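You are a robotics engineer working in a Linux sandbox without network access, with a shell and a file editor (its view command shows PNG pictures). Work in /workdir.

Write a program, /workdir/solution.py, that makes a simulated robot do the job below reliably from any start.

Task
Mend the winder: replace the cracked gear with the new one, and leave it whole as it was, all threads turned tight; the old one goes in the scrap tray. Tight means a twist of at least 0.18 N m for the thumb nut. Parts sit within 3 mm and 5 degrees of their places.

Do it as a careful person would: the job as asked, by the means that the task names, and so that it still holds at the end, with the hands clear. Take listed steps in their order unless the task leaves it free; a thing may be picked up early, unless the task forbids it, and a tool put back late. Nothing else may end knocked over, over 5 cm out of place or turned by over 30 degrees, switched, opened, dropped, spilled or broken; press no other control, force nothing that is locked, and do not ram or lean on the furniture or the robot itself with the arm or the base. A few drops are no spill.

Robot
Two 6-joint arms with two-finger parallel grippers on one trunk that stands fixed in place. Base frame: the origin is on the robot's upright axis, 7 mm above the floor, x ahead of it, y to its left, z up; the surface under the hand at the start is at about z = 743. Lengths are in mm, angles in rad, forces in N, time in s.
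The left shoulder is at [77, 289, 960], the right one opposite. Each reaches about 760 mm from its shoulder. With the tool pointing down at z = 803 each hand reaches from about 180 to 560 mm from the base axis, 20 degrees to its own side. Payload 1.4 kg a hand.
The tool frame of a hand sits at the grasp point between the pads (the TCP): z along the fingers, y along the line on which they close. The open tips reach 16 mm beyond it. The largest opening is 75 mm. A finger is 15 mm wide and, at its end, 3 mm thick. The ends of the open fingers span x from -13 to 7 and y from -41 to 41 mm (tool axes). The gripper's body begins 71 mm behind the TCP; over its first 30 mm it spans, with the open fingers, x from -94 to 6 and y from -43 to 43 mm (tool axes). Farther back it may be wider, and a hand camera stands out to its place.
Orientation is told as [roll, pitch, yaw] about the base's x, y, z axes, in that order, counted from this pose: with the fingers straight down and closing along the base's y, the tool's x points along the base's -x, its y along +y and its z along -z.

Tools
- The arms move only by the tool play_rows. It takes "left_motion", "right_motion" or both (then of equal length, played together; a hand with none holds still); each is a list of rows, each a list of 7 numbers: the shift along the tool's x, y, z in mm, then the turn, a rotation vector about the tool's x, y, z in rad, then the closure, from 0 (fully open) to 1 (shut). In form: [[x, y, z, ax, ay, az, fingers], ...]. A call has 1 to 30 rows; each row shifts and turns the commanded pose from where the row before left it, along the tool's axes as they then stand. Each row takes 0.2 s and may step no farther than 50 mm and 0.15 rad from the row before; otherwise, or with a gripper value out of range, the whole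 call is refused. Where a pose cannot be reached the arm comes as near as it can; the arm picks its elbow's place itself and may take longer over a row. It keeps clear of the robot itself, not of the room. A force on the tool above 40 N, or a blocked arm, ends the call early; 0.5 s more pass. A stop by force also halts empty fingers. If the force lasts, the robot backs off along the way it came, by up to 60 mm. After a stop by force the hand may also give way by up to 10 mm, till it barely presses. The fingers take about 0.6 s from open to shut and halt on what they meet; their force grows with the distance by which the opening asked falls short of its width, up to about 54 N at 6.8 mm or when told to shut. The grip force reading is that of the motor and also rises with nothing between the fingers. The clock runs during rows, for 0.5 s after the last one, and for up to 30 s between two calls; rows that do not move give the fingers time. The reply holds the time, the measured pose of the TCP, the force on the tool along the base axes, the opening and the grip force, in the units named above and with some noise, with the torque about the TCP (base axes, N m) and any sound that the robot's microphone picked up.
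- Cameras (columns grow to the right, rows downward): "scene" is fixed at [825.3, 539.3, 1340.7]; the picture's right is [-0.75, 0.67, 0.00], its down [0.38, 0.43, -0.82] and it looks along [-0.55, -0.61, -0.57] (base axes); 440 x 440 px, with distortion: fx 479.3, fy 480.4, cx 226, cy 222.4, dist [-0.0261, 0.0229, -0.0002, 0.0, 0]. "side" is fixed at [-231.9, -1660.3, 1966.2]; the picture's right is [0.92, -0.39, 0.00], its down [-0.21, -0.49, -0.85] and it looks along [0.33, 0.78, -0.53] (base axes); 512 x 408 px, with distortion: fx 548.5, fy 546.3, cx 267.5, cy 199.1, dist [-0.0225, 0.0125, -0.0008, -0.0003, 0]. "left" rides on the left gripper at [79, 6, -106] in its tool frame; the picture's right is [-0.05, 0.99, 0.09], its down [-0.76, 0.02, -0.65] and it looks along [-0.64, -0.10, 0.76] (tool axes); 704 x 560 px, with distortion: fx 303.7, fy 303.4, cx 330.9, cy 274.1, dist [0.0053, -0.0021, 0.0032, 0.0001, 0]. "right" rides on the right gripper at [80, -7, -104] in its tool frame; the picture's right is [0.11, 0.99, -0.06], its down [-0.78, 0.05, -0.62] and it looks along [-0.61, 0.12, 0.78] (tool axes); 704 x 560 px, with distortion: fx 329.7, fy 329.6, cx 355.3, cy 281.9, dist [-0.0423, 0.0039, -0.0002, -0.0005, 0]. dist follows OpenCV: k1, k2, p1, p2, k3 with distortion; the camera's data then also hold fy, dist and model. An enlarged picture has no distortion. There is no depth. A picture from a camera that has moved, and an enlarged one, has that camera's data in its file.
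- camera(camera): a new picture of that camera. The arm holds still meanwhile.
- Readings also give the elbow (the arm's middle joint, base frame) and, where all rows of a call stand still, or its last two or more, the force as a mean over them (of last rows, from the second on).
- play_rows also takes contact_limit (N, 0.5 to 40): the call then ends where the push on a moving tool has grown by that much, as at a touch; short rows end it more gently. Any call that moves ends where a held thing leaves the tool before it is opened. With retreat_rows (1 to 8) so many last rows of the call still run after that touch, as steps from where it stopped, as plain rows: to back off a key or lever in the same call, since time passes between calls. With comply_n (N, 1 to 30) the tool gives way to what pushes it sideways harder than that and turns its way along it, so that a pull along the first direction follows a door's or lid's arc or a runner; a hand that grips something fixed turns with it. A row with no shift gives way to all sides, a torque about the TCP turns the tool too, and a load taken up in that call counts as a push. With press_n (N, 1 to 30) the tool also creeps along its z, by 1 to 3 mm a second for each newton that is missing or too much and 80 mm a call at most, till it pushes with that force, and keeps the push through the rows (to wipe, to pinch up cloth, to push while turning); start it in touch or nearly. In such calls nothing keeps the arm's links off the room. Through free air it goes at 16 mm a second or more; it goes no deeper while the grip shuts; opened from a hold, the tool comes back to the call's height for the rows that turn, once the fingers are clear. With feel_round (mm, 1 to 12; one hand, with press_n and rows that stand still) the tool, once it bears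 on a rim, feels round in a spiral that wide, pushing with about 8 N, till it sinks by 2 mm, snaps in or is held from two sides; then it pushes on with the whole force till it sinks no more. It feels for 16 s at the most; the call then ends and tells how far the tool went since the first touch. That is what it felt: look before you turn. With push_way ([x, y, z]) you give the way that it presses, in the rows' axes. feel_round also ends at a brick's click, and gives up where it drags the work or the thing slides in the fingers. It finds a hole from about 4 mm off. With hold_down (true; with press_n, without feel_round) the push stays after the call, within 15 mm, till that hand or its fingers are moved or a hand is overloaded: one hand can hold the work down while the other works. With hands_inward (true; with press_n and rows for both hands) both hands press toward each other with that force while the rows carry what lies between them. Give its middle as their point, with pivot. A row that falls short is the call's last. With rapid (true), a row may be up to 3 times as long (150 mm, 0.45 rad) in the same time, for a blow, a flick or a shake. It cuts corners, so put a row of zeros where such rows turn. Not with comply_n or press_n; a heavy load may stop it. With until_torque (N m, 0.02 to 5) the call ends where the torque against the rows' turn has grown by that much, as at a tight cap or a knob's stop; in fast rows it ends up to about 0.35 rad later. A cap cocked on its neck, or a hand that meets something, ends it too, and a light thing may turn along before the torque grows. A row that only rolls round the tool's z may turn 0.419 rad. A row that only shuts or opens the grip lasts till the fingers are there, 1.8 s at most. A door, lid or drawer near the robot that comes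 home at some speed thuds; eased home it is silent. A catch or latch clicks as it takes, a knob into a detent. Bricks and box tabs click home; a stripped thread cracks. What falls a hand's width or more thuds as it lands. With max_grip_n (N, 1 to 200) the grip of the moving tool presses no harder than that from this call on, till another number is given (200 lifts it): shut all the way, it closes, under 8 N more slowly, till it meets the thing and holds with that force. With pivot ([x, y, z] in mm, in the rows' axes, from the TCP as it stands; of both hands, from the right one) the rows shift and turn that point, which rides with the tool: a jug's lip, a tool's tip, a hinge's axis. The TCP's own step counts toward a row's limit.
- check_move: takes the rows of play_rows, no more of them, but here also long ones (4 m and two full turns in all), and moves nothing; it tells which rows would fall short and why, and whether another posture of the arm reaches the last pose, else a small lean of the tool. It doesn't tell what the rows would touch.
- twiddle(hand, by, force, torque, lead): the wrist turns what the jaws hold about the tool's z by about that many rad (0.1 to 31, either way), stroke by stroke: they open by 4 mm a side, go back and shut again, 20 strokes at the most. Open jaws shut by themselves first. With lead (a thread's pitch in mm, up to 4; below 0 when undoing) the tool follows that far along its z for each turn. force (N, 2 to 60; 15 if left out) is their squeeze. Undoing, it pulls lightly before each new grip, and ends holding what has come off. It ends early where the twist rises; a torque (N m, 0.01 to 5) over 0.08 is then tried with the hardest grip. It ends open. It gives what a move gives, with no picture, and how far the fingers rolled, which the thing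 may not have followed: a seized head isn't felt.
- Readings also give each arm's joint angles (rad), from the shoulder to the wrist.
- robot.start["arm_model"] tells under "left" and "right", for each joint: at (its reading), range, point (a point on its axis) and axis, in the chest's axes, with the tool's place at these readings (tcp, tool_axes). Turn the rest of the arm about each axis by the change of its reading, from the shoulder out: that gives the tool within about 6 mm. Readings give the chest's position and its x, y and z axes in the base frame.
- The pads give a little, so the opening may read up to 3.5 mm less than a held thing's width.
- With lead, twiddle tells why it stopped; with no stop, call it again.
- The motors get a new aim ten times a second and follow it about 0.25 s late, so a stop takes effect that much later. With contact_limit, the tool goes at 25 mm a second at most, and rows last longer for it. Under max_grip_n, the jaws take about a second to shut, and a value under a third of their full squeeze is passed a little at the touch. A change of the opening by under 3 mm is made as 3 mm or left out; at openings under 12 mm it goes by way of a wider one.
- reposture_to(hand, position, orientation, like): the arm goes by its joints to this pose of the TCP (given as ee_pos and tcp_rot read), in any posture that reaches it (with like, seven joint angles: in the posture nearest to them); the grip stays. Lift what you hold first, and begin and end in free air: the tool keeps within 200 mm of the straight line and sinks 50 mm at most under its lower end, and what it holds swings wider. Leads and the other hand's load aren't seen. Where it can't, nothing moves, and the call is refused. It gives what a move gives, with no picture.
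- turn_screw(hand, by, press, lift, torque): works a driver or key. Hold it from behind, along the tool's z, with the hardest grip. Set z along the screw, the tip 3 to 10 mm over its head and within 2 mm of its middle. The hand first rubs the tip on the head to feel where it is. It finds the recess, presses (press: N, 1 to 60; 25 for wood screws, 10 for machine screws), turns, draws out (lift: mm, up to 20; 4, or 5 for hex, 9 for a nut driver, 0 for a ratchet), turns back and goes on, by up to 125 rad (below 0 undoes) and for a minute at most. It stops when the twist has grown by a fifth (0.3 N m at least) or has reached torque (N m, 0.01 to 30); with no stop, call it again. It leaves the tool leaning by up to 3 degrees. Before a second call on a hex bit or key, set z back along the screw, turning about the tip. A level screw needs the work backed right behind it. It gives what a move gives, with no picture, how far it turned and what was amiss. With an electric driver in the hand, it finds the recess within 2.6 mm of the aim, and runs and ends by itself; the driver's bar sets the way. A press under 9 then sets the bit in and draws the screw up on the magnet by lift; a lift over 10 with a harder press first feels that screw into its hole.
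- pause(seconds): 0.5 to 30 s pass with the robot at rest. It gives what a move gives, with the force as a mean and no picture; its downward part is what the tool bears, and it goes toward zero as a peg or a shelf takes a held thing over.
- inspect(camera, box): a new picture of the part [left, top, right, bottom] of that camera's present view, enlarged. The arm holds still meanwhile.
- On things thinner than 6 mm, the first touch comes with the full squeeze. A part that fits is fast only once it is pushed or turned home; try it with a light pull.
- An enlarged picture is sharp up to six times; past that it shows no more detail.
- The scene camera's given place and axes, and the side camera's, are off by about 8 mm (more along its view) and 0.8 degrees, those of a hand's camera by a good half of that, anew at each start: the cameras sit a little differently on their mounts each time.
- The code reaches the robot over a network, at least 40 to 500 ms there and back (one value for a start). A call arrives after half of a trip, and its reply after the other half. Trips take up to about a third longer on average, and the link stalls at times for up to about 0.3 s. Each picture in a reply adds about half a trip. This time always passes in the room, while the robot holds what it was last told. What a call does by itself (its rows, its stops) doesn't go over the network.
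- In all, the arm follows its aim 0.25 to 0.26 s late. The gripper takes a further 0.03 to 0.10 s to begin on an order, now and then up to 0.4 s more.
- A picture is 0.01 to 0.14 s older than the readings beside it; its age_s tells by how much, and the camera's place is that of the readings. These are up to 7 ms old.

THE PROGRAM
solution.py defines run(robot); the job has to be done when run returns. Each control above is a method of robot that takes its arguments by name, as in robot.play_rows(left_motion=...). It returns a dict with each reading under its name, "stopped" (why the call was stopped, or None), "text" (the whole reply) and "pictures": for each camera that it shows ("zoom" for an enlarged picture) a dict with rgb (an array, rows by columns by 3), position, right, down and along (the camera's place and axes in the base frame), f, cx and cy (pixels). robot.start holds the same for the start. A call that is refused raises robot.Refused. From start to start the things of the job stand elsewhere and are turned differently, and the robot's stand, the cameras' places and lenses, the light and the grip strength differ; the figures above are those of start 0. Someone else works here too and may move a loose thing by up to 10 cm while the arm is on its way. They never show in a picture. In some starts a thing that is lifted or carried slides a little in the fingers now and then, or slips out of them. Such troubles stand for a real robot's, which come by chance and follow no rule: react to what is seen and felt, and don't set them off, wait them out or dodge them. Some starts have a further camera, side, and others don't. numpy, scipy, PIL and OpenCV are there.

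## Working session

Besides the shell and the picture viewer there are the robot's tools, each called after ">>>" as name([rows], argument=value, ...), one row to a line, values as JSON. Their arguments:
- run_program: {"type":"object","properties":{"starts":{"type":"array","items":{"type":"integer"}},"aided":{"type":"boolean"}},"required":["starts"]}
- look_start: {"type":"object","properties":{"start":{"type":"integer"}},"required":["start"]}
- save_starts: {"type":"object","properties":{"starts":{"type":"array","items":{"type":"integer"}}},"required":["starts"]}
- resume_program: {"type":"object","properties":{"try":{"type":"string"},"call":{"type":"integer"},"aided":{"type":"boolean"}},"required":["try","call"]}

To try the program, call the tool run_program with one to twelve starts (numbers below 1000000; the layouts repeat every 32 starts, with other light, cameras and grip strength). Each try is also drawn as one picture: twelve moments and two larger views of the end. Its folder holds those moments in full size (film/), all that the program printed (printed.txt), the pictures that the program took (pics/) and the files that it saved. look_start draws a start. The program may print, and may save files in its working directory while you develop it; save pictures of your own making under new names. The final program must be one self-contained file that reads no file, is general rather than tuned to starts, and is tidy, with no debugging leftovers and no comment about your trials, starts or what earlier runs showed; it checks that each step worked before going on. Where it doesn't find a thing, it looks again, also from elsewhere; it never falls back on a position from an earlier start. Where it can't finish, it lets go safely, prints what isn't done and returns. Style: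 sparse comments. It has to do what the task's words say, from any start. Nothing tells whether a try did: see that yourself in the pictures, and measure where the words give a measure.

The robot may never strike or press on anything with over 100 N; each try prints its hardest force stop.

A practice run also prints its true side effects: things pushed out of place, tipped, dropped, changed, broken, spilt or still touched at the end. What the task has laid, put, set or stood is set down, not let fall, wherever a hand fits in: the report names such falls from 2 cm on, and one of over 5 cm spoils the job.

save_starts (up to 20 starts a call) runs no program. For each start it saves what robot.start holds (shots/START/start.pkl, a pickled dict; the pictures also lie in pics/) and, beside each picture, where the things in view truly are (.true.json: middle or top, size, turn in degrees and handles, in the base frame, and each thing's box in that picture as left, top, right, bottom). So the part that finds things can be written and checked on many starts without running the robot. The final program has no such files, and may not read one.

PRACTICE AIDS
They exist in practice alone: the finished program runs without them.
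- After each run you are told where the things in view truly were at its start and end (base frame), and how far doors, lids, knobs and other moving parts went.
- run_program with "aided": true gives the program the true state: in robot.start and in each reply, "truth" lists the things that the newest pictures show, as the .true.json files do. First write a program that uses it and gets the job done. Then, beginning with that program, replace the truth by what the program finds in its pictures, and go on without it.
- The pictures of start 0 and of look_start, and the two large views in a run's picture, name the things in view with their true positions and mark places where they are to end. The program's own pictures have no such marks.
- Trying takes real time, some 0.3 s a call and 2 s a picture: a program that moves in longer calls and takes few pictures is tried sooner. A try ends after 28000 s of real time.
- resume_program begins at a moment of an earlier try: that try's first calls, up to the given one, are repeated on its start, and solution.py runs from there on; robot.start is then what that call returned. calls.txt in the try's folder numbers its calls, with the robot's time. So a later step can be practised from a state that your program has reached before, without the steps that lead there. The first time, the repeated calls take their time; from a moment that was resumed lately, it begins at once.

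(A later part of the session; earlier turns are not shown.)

```bash
cd /workdir && cat src/things.py src/sight.py src/hand.py
```

```text
class Thing:
    """A thing on the bench. Seat: its place on the winder; period: the turn after which it looks the same.
    Askew: it may lie anyhow, on anything; fallen: it is off its foot."""

    def __init__(self, name, shape, seat=None, period=2 * np.pi):
        self.name, self.shape, self.seat, self.period = name, shape, seat, period
        self.pose, self.seated = None, seat is not None
        self.lost = self.askew = self.fallen = False
        self.low, self.high = np.min([s.low for s in shape], 0), np.max([s.high for s in shape], 0)
        self.centre, self.radius = (self.low + self.high) / 2, np.linalg.norm(self.high - self.low) / 2
        self.points = surface(shape, 6)

    @property
    def middle(self):
        return apply(self.pose, self.centre)

    def bottom(self, T):
        return apply(T, self.points)[:, 2].min()


class Part(Thing):
    """Depth: how far it is lifted to come free. Upright, it is held with the fingertips at the height pinch;
    fallen, by its neck; widths tells how wide it is there. From a tilt under steady it rights itself."""

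    def __init__(self, name, shape, seat, period, depth, weight, pinch, widths, neck=None, steady=0.4):
        super().__init__(name, shape, seat, period)
        self.depth, self.weight, self.pinch, self.widths, self.neck, self.steady = depth, weight, pinch, widths, neck, steady

    @property
    def width(self):
        return self.widths[self.fallen]

    @property
    def opening(self):
        return self.width + 24


def surface(shape, spacing):
    """Points along all edges of a shape."""
    ends = np.concatenate([s.edges[:, :2] for s in shape])
    P = np.concatenate([np.linspace(a, b, int(np.linalg.norm(b - a) / spacing) + 2) for a, b in ends])
    return P[np.unique(np.round(2 * P / spacing), axis=0, return_index=True)[1]]


@lru_cache(None)
def hand_points(opening):
    body = [prism(rect(x, x + 26, -y, y), -130, -56) for x in range(-96, 0, 26) for y in (25, 50, 72)]
    camera = [prism(rect(8, 104, -y, y), -135, -88) for y in (10, 28)]
    wrist = [lathe((r, -135), x=-44) for r in (60, 105)]
    return np.r_[surface(finger_shape(opening)[:2], 3), surface(body + camera + wrist, 8)]


class Terrain:
    """Heights of the things on the table, each grown sideways by a margin."""

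    def __init__(self, things, table, margin):
        self.grid = np.full((900, 500), table, np.float32)
        blocks = [apply(t.pose, s.edges[:, 0]) for t in things for s in t.shape if len(s.faces)]
        for P in sorted(blocks, key=lambda P: P[:, 2].max()):
            cv2.fillConvexPoly(self.grid, cv2.convexHull(self.cells(P)), float(P[:, 2].max()))
        size = 2 * round(margin / 2) + 1
        self.grid = cv2.dilate(self.grid, cv2.getStructuringElement(cv2.MORPH_ELLIPSE, (size, size)))

    @staticmethod
    def cells(P):
        return np.clip(np.round((P[..., :2] + (0, 900)) / 2), 0, (499, 899)).astype(np.int32)

    @staticmethod
    def points(z):
        y, x = np.mgrid[-900:900:2, 0:1000:2]
        return np.dstack([x, y, np.full(x.shape, z)])

    def depth(self, P):
        """How far the points have to rise to be clear."""
        u, v = self.cells(P).T
        return float(np.max(self.grid[v, u] - P[:, 2]))


GOOD, FAIR = 0.45, 0.35
TABLE_HEIGHT = 743.0


class Sight:
    """What is known of the things on the bench, kept up to date from the hands' cameras."""

    def __init__(self, robot):
        self.robot = robot
        self.hands = [Hand(robot, side) for side in ("left", "right")]
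        self.base = Thing("winder", base_shape(), at())
        self.wheel = Thing("large gear", wheel_shape(), at(WHEEL_X, 0, 20))
        self.old, self.new = (Part(name, gear_shape(), at(GEAR_X, 0, 20), np.pi, 32, 0.2, 13, (21, 46), (0, 0, 5), 1.0)
                              for name in ("cracked gear", "new gear"))
        self.new.seated = False
        self.bridge = Part("bridge", bridge_shape(), at(0, 0, 33), 2 * np.pi, 20, 1.9, 1, (38,))
        self.nut = Part("thumb nut", nut_shape(), at(STUD_X, 0, 41), 0, 8.7, 0.15, 5, (27, 27), (0, 0, 14))
        self.crank = Part("crank", crank_shape(), at(WHEEL_X, 0, 42), 2 * np.pi, 11, 0.8, 2.5, (30, 16), (0, -34, 28))
        self.cone = Part("cone", cone_shape(), at(GEAR_X, 0, 42), np.pi, 11, 1.0, 45, (39, 39), (0, 0, 50))
        self.tray = Thing("scrap tray", tray_shape(), period=np.pi)
        self.leaflet = Thing("leaflet", leaflet_shape())
        self.parts = [self.old, self.new, self.bridge, self.nut, self.crank, self.cone]
        self.things = [self.base, self.wheel, *self.parts, self.tray, self.leaflet]
        self.ignored = []

    @property
    def table(self):
        return TABLE_HEIGHT if self.base.pose is None else self.base.pose[2, 3]

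    def known(self, *but):
        return [t for t in self.things if t.pose is not None and t not in (*but, *self.ignored)]

    def holder(self, thing):
        return next((hand for hand in self.hands if hand.held is thing), None)

    def stands(self, thing):
        return not (thing.seated or thing.askew or self.holder(thing)) and thing.pose[2, 3] < self.table + 10

    def scrapped(self):
        return not self.holder(self.old) and np.all(np.abs(apply(inv(self.tray.pose), self.old.middle)) < (55, 40, 32))

    @contextmanager
    def without(self, *things):
        before, self.ignored = self.ignored, [*self.ignored, *things]
        try:
            yield
        finally:
            self.ignored = before

    def move_winder(self, T):
        for thing in self.things[::-1]:
            if thing.seated:
                seat = thing.seat if thing.pose is None else inv(self.base.pose) @ thing.pose
                thing.pose = None if T is None else T @ seat

    def hiders(self, hand, *but):
        eye = inv(hand.camera)
        return [(finger_shape(float(hand.reading("width"))), inv(hand.mount)),
                *[(t.shape, eye @ t.pose) for t in self.known(*but) if not t.lost]]

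    def in_sight(self, hand, thing):
        T = inv(hand.camera) @ thing.pose
        seen, whole = (len(hand.lens.outline(thing.shape, T, hiders, 3000, border))
                       for hiders, border in ((self.hiders(hand, thing), 5), ((), -9999)))
        return np.linalg.norm(T[:3, 3]) < 450 and seen > 0.7 * whole

    def check_mount(self, hand):
        """Finds where the camera truly sits, from how it sees the fingers."""
        hand.open(38)
        view = hand.picture(apply(hand.pose, (-10, 0, 0)), 45)
        shape, told = finger_shape(float(hand.reading("width"))), inv(hand.told_mount)
        guesses = []
        for z in (-12, -6, 0, 6, 12):
            T = at(z=z) @ told
            guesses.append(Guess(shape, view.slide([(shape, T)], 90)[1] @ T, [5, 5, 7, 0.004, 0.004, 0.004], told))
            refine(view, guesses[-1:], np.eye(3))
        best = max(guesses, key=lambda g: g.score)
        if best.score < GOOD:
            raise Trouble(f"the {hand.side} camera doesn't show the fingers")
        hand.mount = inv(best.pose)

    def match_winder(self, hand, view, point, doubt):
        """The best fit of the winder near where it is expected: score, shift, its spread, and the parts' fits."""
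        eye = inv(hand.camera)
        pivot = apply(eye, point)
        parts = [t for t in self.known() if t.seated]
        hiders = self.hiders(hand, self.leaflet, *parts)
        reach = int(np.clip((5 + 3 * doubt[:3].max()) * view.f / pivot[2], 12, 240))
        twist = min(doubt[3:].max(), 0.05)
        best = None
        for turn in (0, twist, -twist, 2 * twist, -2 * twist):
            start = nudge(np.eye(4), np.r_[0, 0, 0, turn * unit(pivot)], pivot)
            start = view.slide([(t.shape, start @ eye @ t.pose) for t in parts], reach, hiders, 3 + reach // 100)[1] @ start
            guesses = {t: Guess(t.shape, start @ eye @ t.pose, self.seat_slack(t)) for t in parts}
            shift, spread = refine(view, list(guesses.values()), eye[:3, :3], hiders, 2 * doubt + ([3] * 3 + [0.01] * 3),
                                   pivot, (16, 12, 6, 3) if reach > 60 else (10, 6, 3))
            score = sum(g.score * g.count for g in guesses.values()) / (sum(g.count for g in guesses.values()) + 30)
            if best is None or score > best[0]:
                best = score, shift @ start, spread, guesses
            if score > GOOD + 0.08:
                break
        return best

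    def seat_slack(self, thing):
        if thing is self.base:
            return [1e-5] * 6
        return [0.3, 0.3, 4 if thing is self.nut else 0.1, 0.002, 0.002, 0.003 if thing is self.bridge else 0.03]

    def sight_winder(self, hand, view, point):
        score, shift, spread, guesses = self.match_winder(hand, view, point, hand.doubt(point))
        if score < (FAIR if any(t.lost and t.askew for t in self.parts) else GOOD):
            return False
        camera = hand.camera @ inv(shift)
        hand.calibrate(camera @ inv(hand.mount), point, np.hypot(spread, [0.15] * 3 + [0.002] * 3))
        for thing, guess in guesses.items():
            if guess.score > GOOD and guess.count > 60 and thing in (self.wheel, self.old, self.new, self.crank, self.cone):
                thing.pose = thing.pose @ at(yaw=yaw_of(inv(thing.pose) @ camera @ guess.pose))
        return True

    def scan(self, hand, view, shape, poses, reach, scale=3, hiders=(), keep=4):
        """Slides the shape about each pose, level and by up to reach mm. Returns the poses that match best."""
        camera, found = hand.camera, []
        eye, middle = inv(camera), np.mean([s.low + s.high for s in shape if s.drawn], 0) / 2
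        for T in poses:
            p = apply(eye @ T, middle)
            pixels = int(min(reach * view.f / max(p[2], 50), 300))
            if p[2] > 50 and np.all(np.abs(view.project(p) - view.size / 2) < view.size / 2 + pixels):
                score, shift = view.slide([(shape, eye @ T)], pixels, hiders, scale)
                was, ray = camera[:3, :3] @ p, camera[:3, :3] @ apply(shift, p)
                found.append((score, pose(p=ray * was[2] / min(ray[2], -1) - was) @ T))
        best = []
        for _, T in sorted(found, key=lambda f: -f[0]):
            if len(best) < keep and all(np.linalg.norm(gap(T, B) / ([reach / 2] * 3 + [0.2] * 3)) > 1 for B in best):
                best.append(T)
        return best

    def match(self, hand, view, thing, starts, reach, unseen=1.0):
        """The best fit of one thing within reach, in mm, of any of the given poses: score and pose."""
        eye = inv(hand.camera)
        hiders = self.hiders(hand, self.leaflet, thing)
        view = view.warmth() if thing is self.tray else view
        if thing is hand.held:
            across = hand.pose[:3, 1] * [1, 1, 0]
            axes, about = rot([0, 0, np.arctan2(-across[0], across[1])]), apply(inv(hand.grip), (0, 0, 10))
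            slack = [3, 0.7, 2, 0.02, 0.06, 0.02 if thing is self.bridge else 0.1]
        elif thing.askew:
            axes, about, slack = np.eye(3), thing.centre, [reach] * 3 + [0.25] * 3
        else:
            axes, about, slack = np.eye(3), (0, 0, 0), [*[0.4 if thing.seated else reach] * 2, 2, 0.01, 0.01, 0.2]
        scale, keep, reaches = (5, 16, (24, 16, 10, 6, 3)) if thing.askew and thing.lost else (3, 4, (12, 6, 3))
        guesses = [Guess(thing.shape, eye @ T, slack, eye @ starts[0] if thing is hand.held else None, about)
                   for T in [starts[0], *self.scan(hand, view, thing.shape, starts, reach, scale, hiders * (len(starts) < 99), keep)]]
        for guess in guesses:
            refine(view, [guess], eye[:3, :3] @ axes, hiders, reaches=reaches)
        scores = [np.sqrt(g.score * g.weakest(unseen)) * g.count / (g.count + 10) for g in guesses]
        return max(scores), hand.camera @ guesses[np.argmax(scores)].pose

    def look(self, hand, thing, point=None, radius=None, reach=8):
        """Takes a close picture and updates the hand and the thing from it. Tells whether the thing was seen."""
        point = thing.middle if point is None else point
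        near = np.all(np.abs(apply(inv(self.base.pose), point)[:2]) < (125, 70))
        view = hand.picture(point, radius or max(thing.radius + reach + 2, 70 if near else 40))
        if thing is self.base:
            return self.sight_winder(hand, view, point)
        if near and not (self.sight_winder(hand, view, point) or self.sight_winder(hand, hand.picture(), point)):
            raise Mishap("the winder isn't where it was", self.base)
        if thing is hand.held:
            thing.pose = hand.pose @ hand.grip
        score, T = self.match(hand, view, thing, [thing.pose], reach)
        seen = score > (GOOD if thing is self.tray else FAIR)
        if seen and not thing.seated:
            thing.pose = T
            if thing is hand.held:
                hand.grip = inv(hand.pose) @ T
        elif seen and thing is self.nut:
            thing.pose = thing.pose @ at(z=gap(T, thing.pose)[2])
        return seen


FRICTION = np.array([6, 26, 19, 18, 20, 13]) * 1e-3
STIFFNESS = np.array([80, 80, 80, 10, 10, 5]) * 1e3
PLAY = np.array([4, 2, 2, 3, 3, 2]) * 1e-3


class Trouble(Exception):
    """The job can't go on."""


class Mishap(Trouble):
    """A step has to be begun anew, after a search for the thing that was lost in it."""

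    def __init__(self, text, lost=None):
        super().__init__(text)
        if lost:
            lost.lost = True


class Hand:
    """An arm that learns its own friction and, from pictures, how far its readings are off."""

    def __init__(self, robot, side):
        self.robot, self.side, self.reply = robot, side, robot.start
        self.chain = Chain(robot.start, side)
        self.aim, self.adrift = read_pose(robot.start, side), False
        self.q = self.chain.solve(self.aim)
        self.lens = View(robot.start["pictures"][side])
        self.mount = self.told_mount = inv(self.aim) @ self.lens.pose
        self.closure, self.held, self.grip = 0.0, None, None
        self.friction, self.bias = FRICTION.copy(), np.zeros(6)
        # Joint offsets, sag of the three bends, place of the arm's foot, and play that changes on the way.
        self.errors = np.zeros(21)
        self.cov = np.diag(np.r_[[0.04] * 6, [0.02] * 3, 20, 20, 12, 0.006, 0.006, 0.05, PLAY] ** 2)

    def reading(self, name):
        return np.array(self.reply[f"{self.side}_{name}"])

    def model(self, q, errors):
        frames = self.chain.frames(q)
        weight = apply(frames[-1], self.chain.wrist)
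        levers = np.array([(weight - T[:3, 3]) @ frames[0][:3, 0] for T in frames[1:4]]) / 400
        bent = q + errors[:6] + errors[15:] + np.r_[0, errors[6:9] * levers, 0, 0]
        return nudge(self.chain.forward(bent), errors[9:15], self.chain.foot)

    @property
    def pose(self):
        return self.model(self.q, self.errors)

    @property
    def camera(self):
        return self.pose @ self.mount

    def joints(self, goal, rounds=4):
        q = self.chain.solve(goal)
        for _ in range(rounds):
            q = self.chain.solve(goal @ inv(self.model(q, self.errors)) @ self.chain.forward(q))
        return q

    def slopes(self, arm):
        now = self.pose @ arm
        return np.array([gap(self.model(self.q, self.errors + d) @ arm, now) for d in 1e-4 * np.eye(21)]).T / 1e-4

    def doubt(self, point):
        J = self.slopes(inv(self.pose) @ pose(p=point))
        return np.sqrt(np.diag(J @ self.cov @ J.T))

    def calibrate(self, seen, point, spread):
        arm, prior = inv(seen) @ pose(p=point), self.errors
        self.cov[15:, 15:] += np.diag(PLAY ** 2 / 4)
        for _ in range(2):
            J = self.slopes(arm)
            gain = self.cov @ J.T @ np.linalg.inv(J @ self.cov @ J.T + np.diag(spread ** 2))
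            self.errors = prior + gain @ (gap(seen @ arm, self.pose @ arm) + J @ (self.errors - prior))
        self.cov -= gain @ J @ self.cov

    def loosen(self, point, shift, turn):
        """Allows for the winder having crept about this point."""
        x, y, _ = self.chain.foot - point
        ways = np.zeros((3, 21))
        ways[:, [9, 10, 14]] = [[shift, 0, 0], [0, shift, 0], [-y * turn, x * turn, turn]]
        self.cov += ways.T @ ways

    def moved_to(self, reading):
        q = self.chain.solve(reading)
        kept = np.exp(-np.sum((q - self.q) ** 2) / 0.15)
        fade = np.r_[np.ones(15), np.full(6, kept)]
        self.q, self.errors, self.cov = q, self.errors * fade, self.cov * np.outer(fade, fade)
        self.cov[15:, 15:] += np.diag(PLAY ** 2 * (1 - kept ** 2))
        if self.held:
            self.held.pose = self.pose @ self.grip

    def call(self, control, **arguments):
        self.reply = getattr(self.robot, control)(**arguments)
        self.moved_to(read_pose(self.reply, self.side))

    def picture(self, point=None, radius=None):
        if point is None:
            view = View(self.robot.camera(camera=self.side)["pictures"][self.side])
        else:
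            p, size = apply(inv(self.camera), point), self.lens.size
            scale = self.lens.f / max(p[2], 30)
            half = size / 2 * np.clip(2 * radius * scale / size[1], 1 / 6, 1)
            middle = np.clip(p[:2] * scale + self.lens.c, half, size - half)
            box = [int(v) for v in (*(middle - half), *(middle + half))]
            view = View(self.robot.inspect(camera=self.side, box=box)["pictures"]["zoom"])
        self.moved_to(view.pose @ inv(self.told_mount))
        return view

    def play(self, qs, **options):
        """Commands these joint angles, a row each. Tells whether all of them ran."""
        rows = []
        for q in qs:
            goal = self.chain.forward(np.clip(q, self.chain.low, self.chain.high))
            for T in line(self.aim, goal, 48, 0.148):
                step = inv(self.aim) @ T
                shift, turn = step[:3, 3].round(1), rotvec(step).round(4)
                self.aim = self.aim @ pose(rot(turn), shift)
                rows.append([float(v) for v in (*shift, *turn, self.closure)])
        for k in range(0, len(rows), 30):
            self.call("play_rows", **{self.side + "_motion": rows[k:k + 30]}, **options)
            stopped = self.reply["stopped"] or "out of reach" in self.reply["text"]
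            if stopped:
                self.aim, self.adrift = read_pose(self.reply, self.side), True
            if self.held and self.reading("width") < self.held.width - 9:
                thing, self.held = self.held, None
                thing.askew = True
                raise Mishap(f"the {thing.name} slipped from the fingers", thing)
            if stopped:
                return False
        return True

    def regain_aim(self):
        """After a stop the commanded pose is known only roughly; a move to a stated pose fixes it."""
        self.aim, self.adrift = read_pose(self.reply, self.side), False
        self.call("reposture_to", hand=self.side, position=self.reading("ee_pos").tolist(),
                  orientation=self.reading("tcp_rot").tolist(), like=self.reading("joint angles").tolist())

    def lead(self, way, pull=0.0):
        """How far the command has to lead the joints for them to move that way, pulling up with this force."""
        pull += self.held.weight if self.held else 0
        return self.bias + way * self.friction + self.chain.jacobian(self.q)[2] * pull / STIFFNESS

    def feel_friction(self):
        middle, down, lags = self.q, np.array([1, 1, 1, -1, 1, 1]), []
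        for way in (down, -down) * 2:
            path = np.linspace(self.q + way * self.friction, middle + way * (self.friction + 0.035), 9)
            self.play([*path, path[-1]])
            lags.append(path[-1] - self.q)
        self.bias = np.mean(lags, 0)
        self.friction = np.mean(np.abs(lags - self.bias), 0)
        self.relax()

    def relax(self):
        return self.play([self.q + self.bias])

    def arrive(self, rows, q, way, learn=False, **options):
        """Plays the rows, then eases off. In free air, what is missing corrects the friction's figures."""
        done = self.play(rows + [rows[-1]] * 2 + [q + self.lead(0)] * 2, **options)
        if done and learn:
            short = np.clip(q - self.q, -0.012, 0.012) * (np.abs(way) == 1)
            self.bias = self.bias + 0.35 * short
            self.friction = np.clip(self.friction + 0.35 * way * short, 0.3 * FRICTION, 2.5 * FRICTION)
        return done

    def follow(self, poses, pull=0.0, **options):
        """Moves through the poses, each joint's command leading by what its friction holds it back."""
        qs = np.array([self.q] + [self.joints(T) for T in poses])
        k = np.arange(len(poses))
        ways = np.clip((qs[np.minimum(k + 2, len(poses))] - qs[np.maximum(k - 1, 0)]) / 0.006, -1, 1)
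        return self.arrive(list(qs[1:] + self.lead(ways, pull)), qs[-1], ways[-1], **options)

    def glide(self, goal, pace=5.0, **how):
        return self.follow(line(self.pose, goal, pace), **how)

    def settle(self, goal, rise, beyond=0.0, push=0.0):
        """Comes down on the goal from above, each joint from a known side; then goes on beyond it, or pushes."""
        q, top = self.joints(goal), self.joints(at(z=rise) @ goal)
        way = np.where(q - self.joints(at(z=8) @ goal) < -0.002, -1, 1)
        slack = way * np.maximum(0, 0.014 - way * (q - top))
        rows = [self.q + (top - self.q) * k + self.lead(np.clip((top - self.q) / 0.006, -1, 1)) for k in (0.5, 1)]
        rows += [top - slack + self.lead(-way)] * 2 + [top - slack + self.lead(way)]
        qs = [self.joints(at(z=z) @ goal) for z in np.linspace(rise, -beyond, int((rise + beyond) / 4) + 2)]
        rows += list(qs + self.lead(way)) + [qs[-1] + self.lead(way, -f) for f in np.arange(push, 0, -1.5)[::-1]]
        return self.arrive(rows, qs[-1], way, learn=not (beyond or push))

    def open(self, width):
        self.closure = float(np.clip(1 - width / 75, 0, 1))
        self.play([self.q + self.bias] * 3)

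    def shut(self, force):
        self.closure = 1.0
        self.play([self.q + self.bias] * 7, max_grip_n=force)
        return float(self.reading("width"))
```

```bash
cd /workdir && cat src/geo.py src/view.py src/dev.py exp/full.py exp/drop.py build.sh sum.sh
```

```text
from collections import namedtuple
from contextlib import contextmanager, suppress
from copy import copy
from functools import lru_cache
from itertools import accumulate, chain, islice

import numpy as np
import cv2
from scipy.linalg import block_diag
from scipy.ndimage import maximum_filter1d
from scipy.spatial.transform import Rotation

DOWN = np.diag([-1.0, 1.0, -1.0])


def rot(v):
    return cv2.Rodrigues(np.asarray(v, float))[0]


def rotvec(R):
    return Rotation.from_matrix(R[:3, :3]).as_rotvec()


def pose(R=None, p=(0, 0, 0)):
    T = np.eye(4)
    if R is not None:
        T[:3, :3] = R
    T[:3, 3] = p
    return T


def at(x=0.0, y=0.0, z=0.0, yaw=0.0):
    return pose(rot([0, 0, yaw]), (x, y, z))


def inv(T):
    return pose(T[:3, :3].T, -T[:3, :3].T @ T[:3, 3])


def apply(T, P):
    return np.asarray(P, float) @ T[:3, :3].T + T[:3, 3]


def yaw_of(T):
    return np.arctan2(T[1, 0] - T[0, 1], T[0, 0] + T[1, 1])


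def tilt_of(T):
    return np.arccos(np.clip(T[2, 2], -1, 1))


def wrap(angle, period=2 * np.pi):
    return (angle + period / 2) % period - period / 2


def gap(A, B):
    """Shift and turn, in the outer axes, that take B to A."""
    return np.r_[A[:3, 3] - B[:3, 3], rotvec(A[:3, :3] @ B[:3, :3].T)]


def nudge(T, step, about=None):
    about = T[:3, 3] if about is None else about
    R = rot(step[3:])
    return pose(R, about - R @ about + step[:3]) @ T


def line(A, B, pace, turn=0.05):
    step = gap(B, A)
    n = int(max(np.linalg.norm(step[:3]) / pace, np.linalg.norm(step[3:]) / turn)) + 1
    return [nudge(A, step * k / n) for k in range(1, n + 1)]


def read_pose(reply, side):
    R = Rotation.from_euler("xyz", reply[side + "_tcp_rot"]).as_matrix() @ DOWN
    return pose(R, reply[side + "_ee_pos"])


def tool(p, yaw=0.0, lean=0.0, roll=0.0):
    """Tool pose at p; a positive lean points the fingers forward, away from the camera's side."""
    return pose(rot([0, 0, yaw]) @ rot([roll, 0, 0]) @ rot([0, -lean, 0]) @ DOWN, p)


class View:
    """One picture, free of distortion. Poses given to it are in the camera's frame."""

    def __init__(self, pic):
        rgb = np.ascontiguousarray(pic["rgb"], dtype=np.uint8)
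        self.f, self.c = float(pic["f"]), np.array([pic["cx"], pic["cy"]], float)
        if pic.get("dist") is not None:
            K = np.array([[self.f, 0, self.c[0]], [0, pic["fy"], self.c[1]], [0, 0, 1]])
            plain = K.copy()
            plain[1, 1] = self.f
            maps = cv2.initUndistortRectifyMap(K, np.array(pic["dist"], float), None, plain, rgb.shape[1::-1], cv2.CV_32F)
            rgb = cv2.remap(rgb, *maps, cv2.INTER_LINEAR, borderMode=cv2.BORDER_REPLICATE)
        self.rgb = rgb
        self.size = np.array(rgb.shape[1::-1])
        self.smooth = cv2.GaussianBlur(rgb.astype(np.float32), (0, 0), 0.9)
        axes = np.array([pic["right"], pic["down"], pic["along"]], float).T
        self.pose = pose(rot(rotvec(axes)), pic["position"])
        self.maps, self.free = {}, np.ones(rgb.shape[:2], np.float32)

    def warmth(self):
        """The same view with wood bright and all that is grey or white dark, whatever the shading."""
        twin, (red, _, blue) = copy(self), np.moveaxis(self.smooth, 2, 0)
        twin.smooth, twin.maps = np.dstack([80 + 300 * (red - blue) / (red + blue + 20)] * 3), {}
        return twin

    def project(self, P):
        return self.f * P[..., :2] / np.maximum(P[..., 2:], 1.0) + self.c

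    def colours(self, uv):
        uv = np.asarray(uv, np.float32)
        return cv2.remap(self.smooth, uv[..., 0], uv[..., 1], cv2.INTER_LINEAR, borderMode=cv2.BORDER_REPLICATE)

    def blank(self, items):
        """Leaves what these shapes cover out of all searches."""
        free = np.ones_like(self.free)
        for P in [apply(T, solid.edges[:, 0]) for shape, T in items for solid in shape if len(solid.faces)]:
            if P[:, 2].min() > 10:
                cv2.fillConvexPoly(free, cv2.convexHull(self.project(P).astype(np.int32)), 0)
        self.maps, self.free = {}, self.free * cv2.erode(free, np.ones((9, 9)))

    def outline(self, shape, T, others=(), count=500, border=3):
        """Points on the visible edges of a shape: place, direction, outward side and contrast's sign."""
        eye = inv(T)[:3, 3]
        drawn = [s for s in shape if s.drawn]
        E = np.concatenate([s.edges for s in drawn])
        facing = np.einsum("ijk,ik->ij", E[:, 2:], eye - E[:, 0]) > 0
        rim = facing[:, 0] != facing[:, 1]
        tone = np.concatenate([np.full(len(s.edges), s.tone) for s in drawn]) * rim
        sharp = np.concatenate([s.sharp for s in drawn])
        ends = apply(T, E[:, :2])
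        index = np.flatnonzero((rim | sharp & facing.any(1)) & (ends[..., 2].min(1) > 15))
        if not len(index):
            return np.zeros((0, 12))
        uv = self.project(ends[index])
        length = np.minimum(np.linalg.norm(uv[:, 1] - uv[:, 0], axis=1), 4000)
        total = np.cumsum(length)
        s = np.arange(1.0, total[-1], max(2.0, total[-1] / (12 * count)))
        k = np.searchsorted(total, s)
        part, k = 1 - (total[k] - s) / length[k], index[k]
        P = E[k, 0] + part[:, None] * (E[k, 1] - E[k, 0])
        rows = np.c_[P, unit(E[k, 1] - E[k, 0]), unit(E[k, 2] + E[k, 3]), tone[k], k, part]
        uv = self.project(apply(T, P))
        rows = rows[np.all((uv > border) & (uv < self.size - 1 - border), 1)]
        rows = rows[np.unique(np.linspace(0, len(rows) - 1, min(len(rows), 2 * count)).astype(int))]
        for solids, S in [*others, (shape, T)]:
            D = inv(S) @ T
            origin, Q = apply(D, eye), apply(D, rows[:, :3])
            seen = np.ones(len(rows), bool)
            for solid in solids:
                seen[seen] = ~solid.hides(origin, Q[seen])
            rows = rows[seen]
        return rows

    def normals(self, rows, T):
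        P = apply(T, rows[:, :3])
        uv = self.project(P)
        t = unit(self.project(P + 0.1 * rows[:, 3:6] @ T[:3, :3].T) - uv)
        n = np.c_[-t[:, 1], t[:, 0]]
        out = self.project(P + 0.1 * rows[:, 6:9] @ T[:3, :3].T) - uv
        return uv, n * np.where(np.sum(n * out, 1) < 0, -1, 1)[:, None]

    def crossings(self, uv, n, tone, reach):
        """The strongest picture edges along each normal: offsets in pixels and weights."""
        s = np.arange(-reach - 2, reach + 3)
        t = np.c_[n[:, 1], -n[:, 0]]
        lines = [self.colours((uv + d * t)[:, None] + s[None, :, None] * n[:, None]) for d in (-2, 0, 2)]
        line = sum(lines) / 3
        slope = (line[:, 2:] - line[:, :-2]) / 2
        g = np.linalg.norm(slope, axis=2)
        askew = np.linalg.norm(lines[2] - lines[0], axis=2)[:, 2:-2] / 4
        a, b, c = g[:, :-2], g[:, 1:-1], g[:, 2:]
        peak = (b >= a) & (b > c) & (b > 1.8 * askew)
        offset = s[2:-2] + 0.5 * (a - c) / np.minimum(a - 2 * b + c, -1e-6) * peak
        faint = 1.5 + 0.02 * line[:, 2:-2].mean(2)
        weight = peak * b ** 2 / (b ** 2 + faint ** 2) * (b > 0.5 * faint)
        weight *= np.where(tone[:, None] * slope[:, 1:-1].sum(2) > 0, 0.2, 1)
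        best = np.argsort(-weight, 1)[:, :5]
        return np.take_along_axis(offset, best, 1), np.take_along_axis(weight, best, 1)

    def edge_maps(self, scale):
        """Nearness to picture edges, for twelve directions, at a coarser scale."""
        if scale not in self.maps:
            small = cv2.resize(self.smooth, None, fx=1 / scale, fy=1 / scale, interpolation=cv2.INTER_AREA)
            gx, gy = cv2.Scharr(small, -1, 1, 0) / 32, cv2.Scharr(small, -1, 0, 1) / 32
            xx, yy, xy = (gx * gx).sum(2), (gy * gy).sum(2), (gx * gy).sum(2)
            angle, g = 0.5 * np.arctan2(2 * xy, xx - yy), np.hypot(xx - yy, 2 * xy)
            strength = g / (g + (2.5 + 0.03 * small.mean(2)) ** 2 + 0.5 * cv2.dilate(g, np.ones((3, 3))))
            strength *= cv2.resize(self.free, g.shape[::-1])
            maps = []
            for k in range(12):
                m = cv2.GaussianBlur(1.5 * strength * np.cos(angle - k * np.pi / 12) ** 12, (0, 0), 0.8)
                maps.append((m - 0.7 * cv2.blur(m, (11, 11))).astype(np.float32))
            self.maps[scale] = np.array(maps)
        return self.maps[scale]

    def slide(self, items, reach, hiders=(), scale=3, count=120):
        """Best match of shapes shifted together by up to reach pixels: its score and the shift in space."""
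        found = []
        for shape, T in items:
            rows = self.outline(shape, T, [*hiders, *[o for o in items if o[0] is not shape]], count, -reach // 2)
            found.append(np.column_stack([*self.normals(rows, T), apply(T, rows[:, :3])]))
        found = np.concatenate(found)
        if len(found) < 12:
            return 0.0, np.eye(4)
        maps = self.edge_maps(scale)
        bins = np.round(np.arctan2(found[:, 3], found[:, 2]) * 12 / np.pi).astype(int) % 12
        r = int(np.ceil(reach / scale))
        votes = np.zeros((2 * r + 1, 2 * r + 1), np.float32)
        for k, (u, v) in zip(bins, np.round((found[:, :2] + 0.5) / scale - 0.5).astype(int) - r):
            patch = maps[k, max(v, 0):max(v + 2 * r + 1, 0), max(u, 0):max(u + 2 * r + 1, 0)]
            votes[max(-v, 0):, max(-u, 0):][:patch.shape[0], :patch.shape[1]] += patch
        votes *= 1 - 0.15 * np.add.outer(*[np.linspace(-1, 1, 2 * r + 1) ** 2] * 2)
        v, u = np.unravel_index(votes.argmax(), votes.shape)
        a = found[:, 4:].mean(0)
        b = np.r_[(self.project(a) + scale * np.array([u - r, v - r]) - self.c) / self.f, 1]
        return float(votes.max() / (len(found) + 20)), pose(p=b * a[2] - a)


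class Guess:
    """A shape's pose in the camera's frame, to be refined. Slack is its spread about the prior."""

    def __init__(self, shape, T, slack, prior=None, about=(0, 0, 0)):
        self.shape, self.pose, self.slack = shape, T, np.array(slack, float)
        self.prior = T if prior is None else prior
        self.about = pose(p=about)
        self.score, self.count, self.sides = 0.0, 0, np.zeros((2, 8))

    def rate(self, hits, uv, normal):
        outward = normal * np.sign(np.sum(normal * (uv - uv.mean(0)), 1, keepdims=True))
        facing = np.maximum(outward @ circle(1, n=8).T, 0) ** 2
        self.score, self.sides = float(hits.mean()), np.array([hits @ facing, facing.sum(0)])

    def weakest(self, unseen):
        """The score of the side that fits worst; a side out of sight counts as given."""
        return float(np.min((self.sides[0] + 3 * unseen * self.score) / (self.sides[1] + 3)))

    def offset(self):
        return gap(self.pose @ self.about, self.prior @ self.about)


def refine(view, guesses, axes, hiders=(), sway=(1e-5,) * 6, pivot=np.zeros(3), reaches=(12, 6, 3), count=200):
    """Fits the guesses to the picture's edges. Slacks count along the given axes; sway is the slack of
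    them all together, about the pivot. Returns how they moved together, and how surely."""
    n = 6 * len(guesses)
    turn = np.kron(np.eye(2), axes)
    stiff = block_diag(*[turn @ np.diag(1 / np.square(s)) @ turn.T for s in [*[g.slack for g in guesses], sway]])
    scene = np.eye(4)
    for reach in reaches:
        found = []
        for i, g in enumerate(guesses):
            rows = view.outline(g.shape, g.pose, [*hiders, *[(o.shape, o.pose) for o in guesses if o is not g]], count)
            g.score, g.count, g.sides = 0.0, len(rows), np.zeros((2, 8))
            if len(rows) > 3:
                uv, normal = view.normals(rows, g.pose)
                found.append((i, g, rows, uv, normal, *view.crossings(uv, normal, rows[:, 9], reach)))
        for width in np.geomspace(reach / 2, reach / 4, 5):
            H = stiff.copy()
            b = -stiff @ np.concatenate([g.offset() for g in guesses] + [gap(scene @ pose(p=pivot), pose(p=pivot))])
            for i, g, rows, uv, normal, offset, weight in found:
                Q = apply(g.pose, rows[:, :3])
                r = offset - np.sum((view.project(Q) - uv) * normal, 1)[:, None]
                w = weight ** 2 * np.exp(-0.5 * (r / width) ** 2)
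                w /= (w.sum(1, keepdims=True) + 0.2) * (3 * width) ** 2
                d = view.f / Q[:, 2:] * np.c_[normal, -np.sum(normal * Q[:, :2], 1) / Q[:, 2]]
                J = np.c_[d, np.cross(Q - (g.pose @ g.about)[:3, 3], d), d, np.cross(Q - pivot, d)]
                k = np.r_[6 * i:6 * i + 6, n:n + 6]
                H[np.ix_(k, k)] += J.T @ (J * w.sum(1)[:, None])
                b[k] += J.T @ (w * r).sum(1)
                g.rate((weight * np.exp(-0.5 * (r / 1.3) ** 2)).max(1), uv, normal)
            step = np.linalg.solve(H, b)
            shift = nudge(np.eye(4), step[n:], pivot)
            scene = shift @ scene
            for g, own in zip(guesses, step[:n].reshape(-1, 6)):
                g.pose, g.prior = shift @ nudge(g.pose, own, (g.pose @ g.about)[:3, 3]), shift @ g.prior
    return scene, np.sqrt(np.diag(turn.T @ np.linalg.inv(H)[n:, n:] @ turn))


import pickle, time, os
np.set_printoptions(precision=2, suppress=True, linewidth=200)
DEG = np.array([1, 1, 1, 57.3, 57.3, 57.3])
LOG = open('log.txt', 'w')
ST = dict(call=0, truth={}, t0=time.time())
def log(*a): print(' '.join(' '.join(map(str, (f"[{ST['call']}]", *a))).split()).replace('[ ', '['), file=LOG, flush=True)
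def d6(D): return np.r_[D[:3, 3], np.degrees(rotvec(D))]
NAMES = {'winder': 'wool winder base', 'bridge': 'gear bridge', 'cone': 'winding cone'}
class Spy:
    def __init__(s, r):
        s.r = r; s.start = r.start; s.Refused = r.Refused; s.note(r.start)
    def note(s, rep):
        for t in rep.get('truth') or []:
            if 'centre' in t: ST['truth'][t['name']] = dict(t, call=ST['call'])
    def __getattr__(s, name):
        def f(**k):
            ST['call'] += 1
            rep = getattr(s.r, name)(**k); s.note(rep); ST['t'] = rep.get('t', ST.get('t'))
            for p in (rep.get('pictures') or {}).values(): ST['pic'] = p
            extra = [l for l in rep['text'].split('\n') if l and not l.startswith(('t:', 'left_', 'right_', 'chest', 'left joints allow', 'right joints allow'))]
            if any('left the tool' in l for l in extra): log('SLIP', ST['t'])
            if extra and name not in ('inspect', 'camera'): log('   TEXT', name, extra)
            return rep
        return f
def true_pose(name):
    t = ST['truth'][NAMES.get(name, name)]
    return at(*t['centre'][:2], t['foot_top_z'][0], np.radians(t['yaw']))
def rel_str(job, thing, old=False):
    P = inv(job.base.pose) @ thing.pose
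    s = f"{P[:3, 3].round(1)} y{np.degrees(yaw_of(P)):.1f} t{np.degrees(tilt_of(P)):.1f}"
    t = ST['truth'].get(NAMES.get(thing.name, thing.name))
    if t and (old or t['call'] == ST['call']) and 'wool winder base' in ST['truth']:
        Q = inv(true_pose('winder')) @ true_pose(thing.name) @ at(y=-97 * (thing.name == 'leaflet')) if thing is not job.base else true_pose('winder')
        s += f" TRUE {Q[:3, 3].round().astype(int)} y{np.degrees(yaw_of(Q)):.0f} t{t['tilt']}"
    return s
def pstr(T): return f"{T[:3, 3].round(1)} yaw {np.degrees(yaw_of(T)):.1f} tilt {np.degrees(tilt_of(T)):.1f}"
def snap(job, hand, tag=''):
    with open('snaps.pkl', 'ab') as f:
        pickle.dump(dict(call=ST['call'], tag=tag, side=hand.side, camera=hand.camera, mount=hand.mount, width=float(hand.reading('width')),
                         q=hand.q, errors=hand.errors, cov=hand.cov, held=hand.held and hand.held.name, grip=hand.grip,
                         poses={t.name: t.pose for t in job.known()}, seated=[t.name for t in job.known() if t.seated],
                         flags={t.name: (t.lost, t.askew, t.fallen) for t in job.things}, truth={k: v for k, v in ST['truth'].items()}), f)
def wrap_method(cls, name, after):
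    old = getattr(cls, name)
    def f(self, *a, **k):
        r = old(self, *a, **k); after(self, r, *a, **k); return r
    setattr(cls, name, f)
def _look(self, r, hand, thing, *a, **k):
    snap(self, hand, thing.name)
    log('LOOK', hand.side, thing.name, r, ST.pop('w', ''), ST.pop('m', ''), rel_str(self, thing))
wrap_method(Sight, 'look', _look)
def _mw(self, r, hand, view, point, doubt):
    c = hand.camera
    ST['w'] = f"W {r[0]:.2f} {(gap(c @ inv(r[1]) @ inv(c) @ pose(p=point), pose(p=point)) * DEG).round(1)}"
wrap_method(Sight, 'match_winder', _mw)
def _m(self, r, hand, view, thing, starts, *a, **k): ST['m'] = f"M {r[0]:.2f} {(gap(r[1], starts[0]) * DEG).round(1)}"
wrap_method(Sight, 'match', _m)
def _r(self, r, hand, thing, place): snap(self, hand, 'rec ' + thing.name); log('REC', thing.name, r, apply(inv(self.base.pose), place).round(), ST.pop('m', '')[:6], round(time.time() - ST['t0']))
wrap_method(Search, 'recognise', _r)
def checkpoint(job, tag):
    st = dict(call=ST['call'], truth=ST['truth'], extra={k: v for k, v in job.__dict__.items() if isinstance(v, (np.ndarray, float, int))},
              hands=[{k: (v.name if k == 'held' and v else v) for k, v in h.__dict__.items() if k not in ('robot', 'reply', 'chain', 'lens')} for h in job.hands],
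              chains=[h.chain.__dict__ for h in job.hands], lens=[dict(f=h.lens.f, cx=h.lens.c[0], cy=h.lens.c[1], right=[1, 0, 0], down=[0, 1, 0], along=[0, 0, 1], position=[0, 0, 0]) for h in job.hands],
              things={t.name: (t.pose, t.seated, t.lost, t.askew, t.fallen) for t in job.things})
    pickle.dump(st, open(f"ck_{ST['call']}.pkl", 'wb')); log('CHECKPOINT', tag, round(time.time() - ST['t0']), ST.get('t'))
def resume(robot):
    import base64, zlib
    st = pickle.loads(zlib.decompress(base64.b64decode(STATE))); ST['call'], ST['truth'] = st['call'], st['truth']
    def init(self, robot, side):
        i = side == 'right'; self.__dict__.update(st['hands'][i]); self.robot, self.reply = robot, robot.start
        self.chain = Chain.__new__(Chain); self.chain.__dict__.update(st['chains'][i]); self.lens = View(dict(st['lens'][i], rgb=np.zeros((560, 704, 3))))
    Hand.__init__ = init
    job = Job(Spy(robot)); job.__dict__.update(st['extra'])
    rep = job.robot.pause(seconds=0.5)
    for t in job.things:
        t.pose, t.seated, t.lost, t.askew, t.fallen = (*st['things'][t.name], False, False)[:5]
        for h in job.hands:
            h.reply = rep
            if h.held == t.name: h.held = t
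    return job
import traceback
def run(robot):
    job = resume(robot) if 'STATE' in globals() else Job(Spy(robot))
    try:
        for k, (name, *step) in enumerate(job.steps()):
            if k < getattr(job, 'done', 0): continue
            job.persist(*step); job.done = k + 1; checkpoint(job, name)
        log('ALL DONE')
    except Exception: log('FAILED', traceback.format_exc()[-500:])
SALT, CHANCE = 0, 0.4
_take, _follow = Job.take, Hand.follow
def take(self, hand, thing):
    first = hand.held is not thing
    _take(self, hand, thing)
    if 'rng' not in ST: ST['rng'] = np.random.default_rng(int(abs(self.base.pose[:3, 3]).sum() * 100) + SALT)
    if first and not thing.askew and ST.get('last') is not thing and ST['rng'].random() < CHANCE: ST['drop'] = ST['rng'].uniform(20, 150)
    elif first: ST.pop('drop', 0)
    ST['last'] = thing
def follow(self, poses, *a, **k):
    if self.held and 'drop' in ST:
        d = np.cumsum(np.linalg.norm(np.diff([T[:3, 3] for T in [self.pose, *poses]], axis=0), axis=1))
        if d[-1] > ST['drop']:
            n = int(np.searchsorted(d, ST.pop('drop'))) + 1
            _follow(self, poses[:n], *a, **k); log('DEV DROP', self.held.name)
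            self.open(self.reading('width') + 8); self.play([self.q + self.bias] * 4); self.shut(40); poses = poses[n - 1:]
        else: ST['drop'] -= d[-1]
    return _follow(self, poses, *a, **k)
Job.take, Hand.follow = take, follow
#!/bin/bash
# build.sh            -> final program;  build.sh exp/x.py -> dev build with that run()
cd /workdir/src
cat geo.py kin.py mesh.py view.py shapes.py hand.py things.py sight.py plan.py search.py job.py > ../solution.py
cd ..
if [ -n "$1" ]; then cat src/dev.py "$@" >> solution.py; fi
python3 -m py_compile solution.py && wc -l solution.py
#!/bin/bash
# sum.sh run : one short report per start
for d in /workdir/runs/$(printf %03d $1)_*; do echo "== $(basename $d): $(grep CHECKPOINT $d/log.txt | tail -1 | cut -c1-80)"; grep -E "MISHAP|ALL DONE|upright" $d/log.txt | cut -c1-120 | head -${2:-8}; grep FAILED $d/log.txt | tail -c 130; done
```

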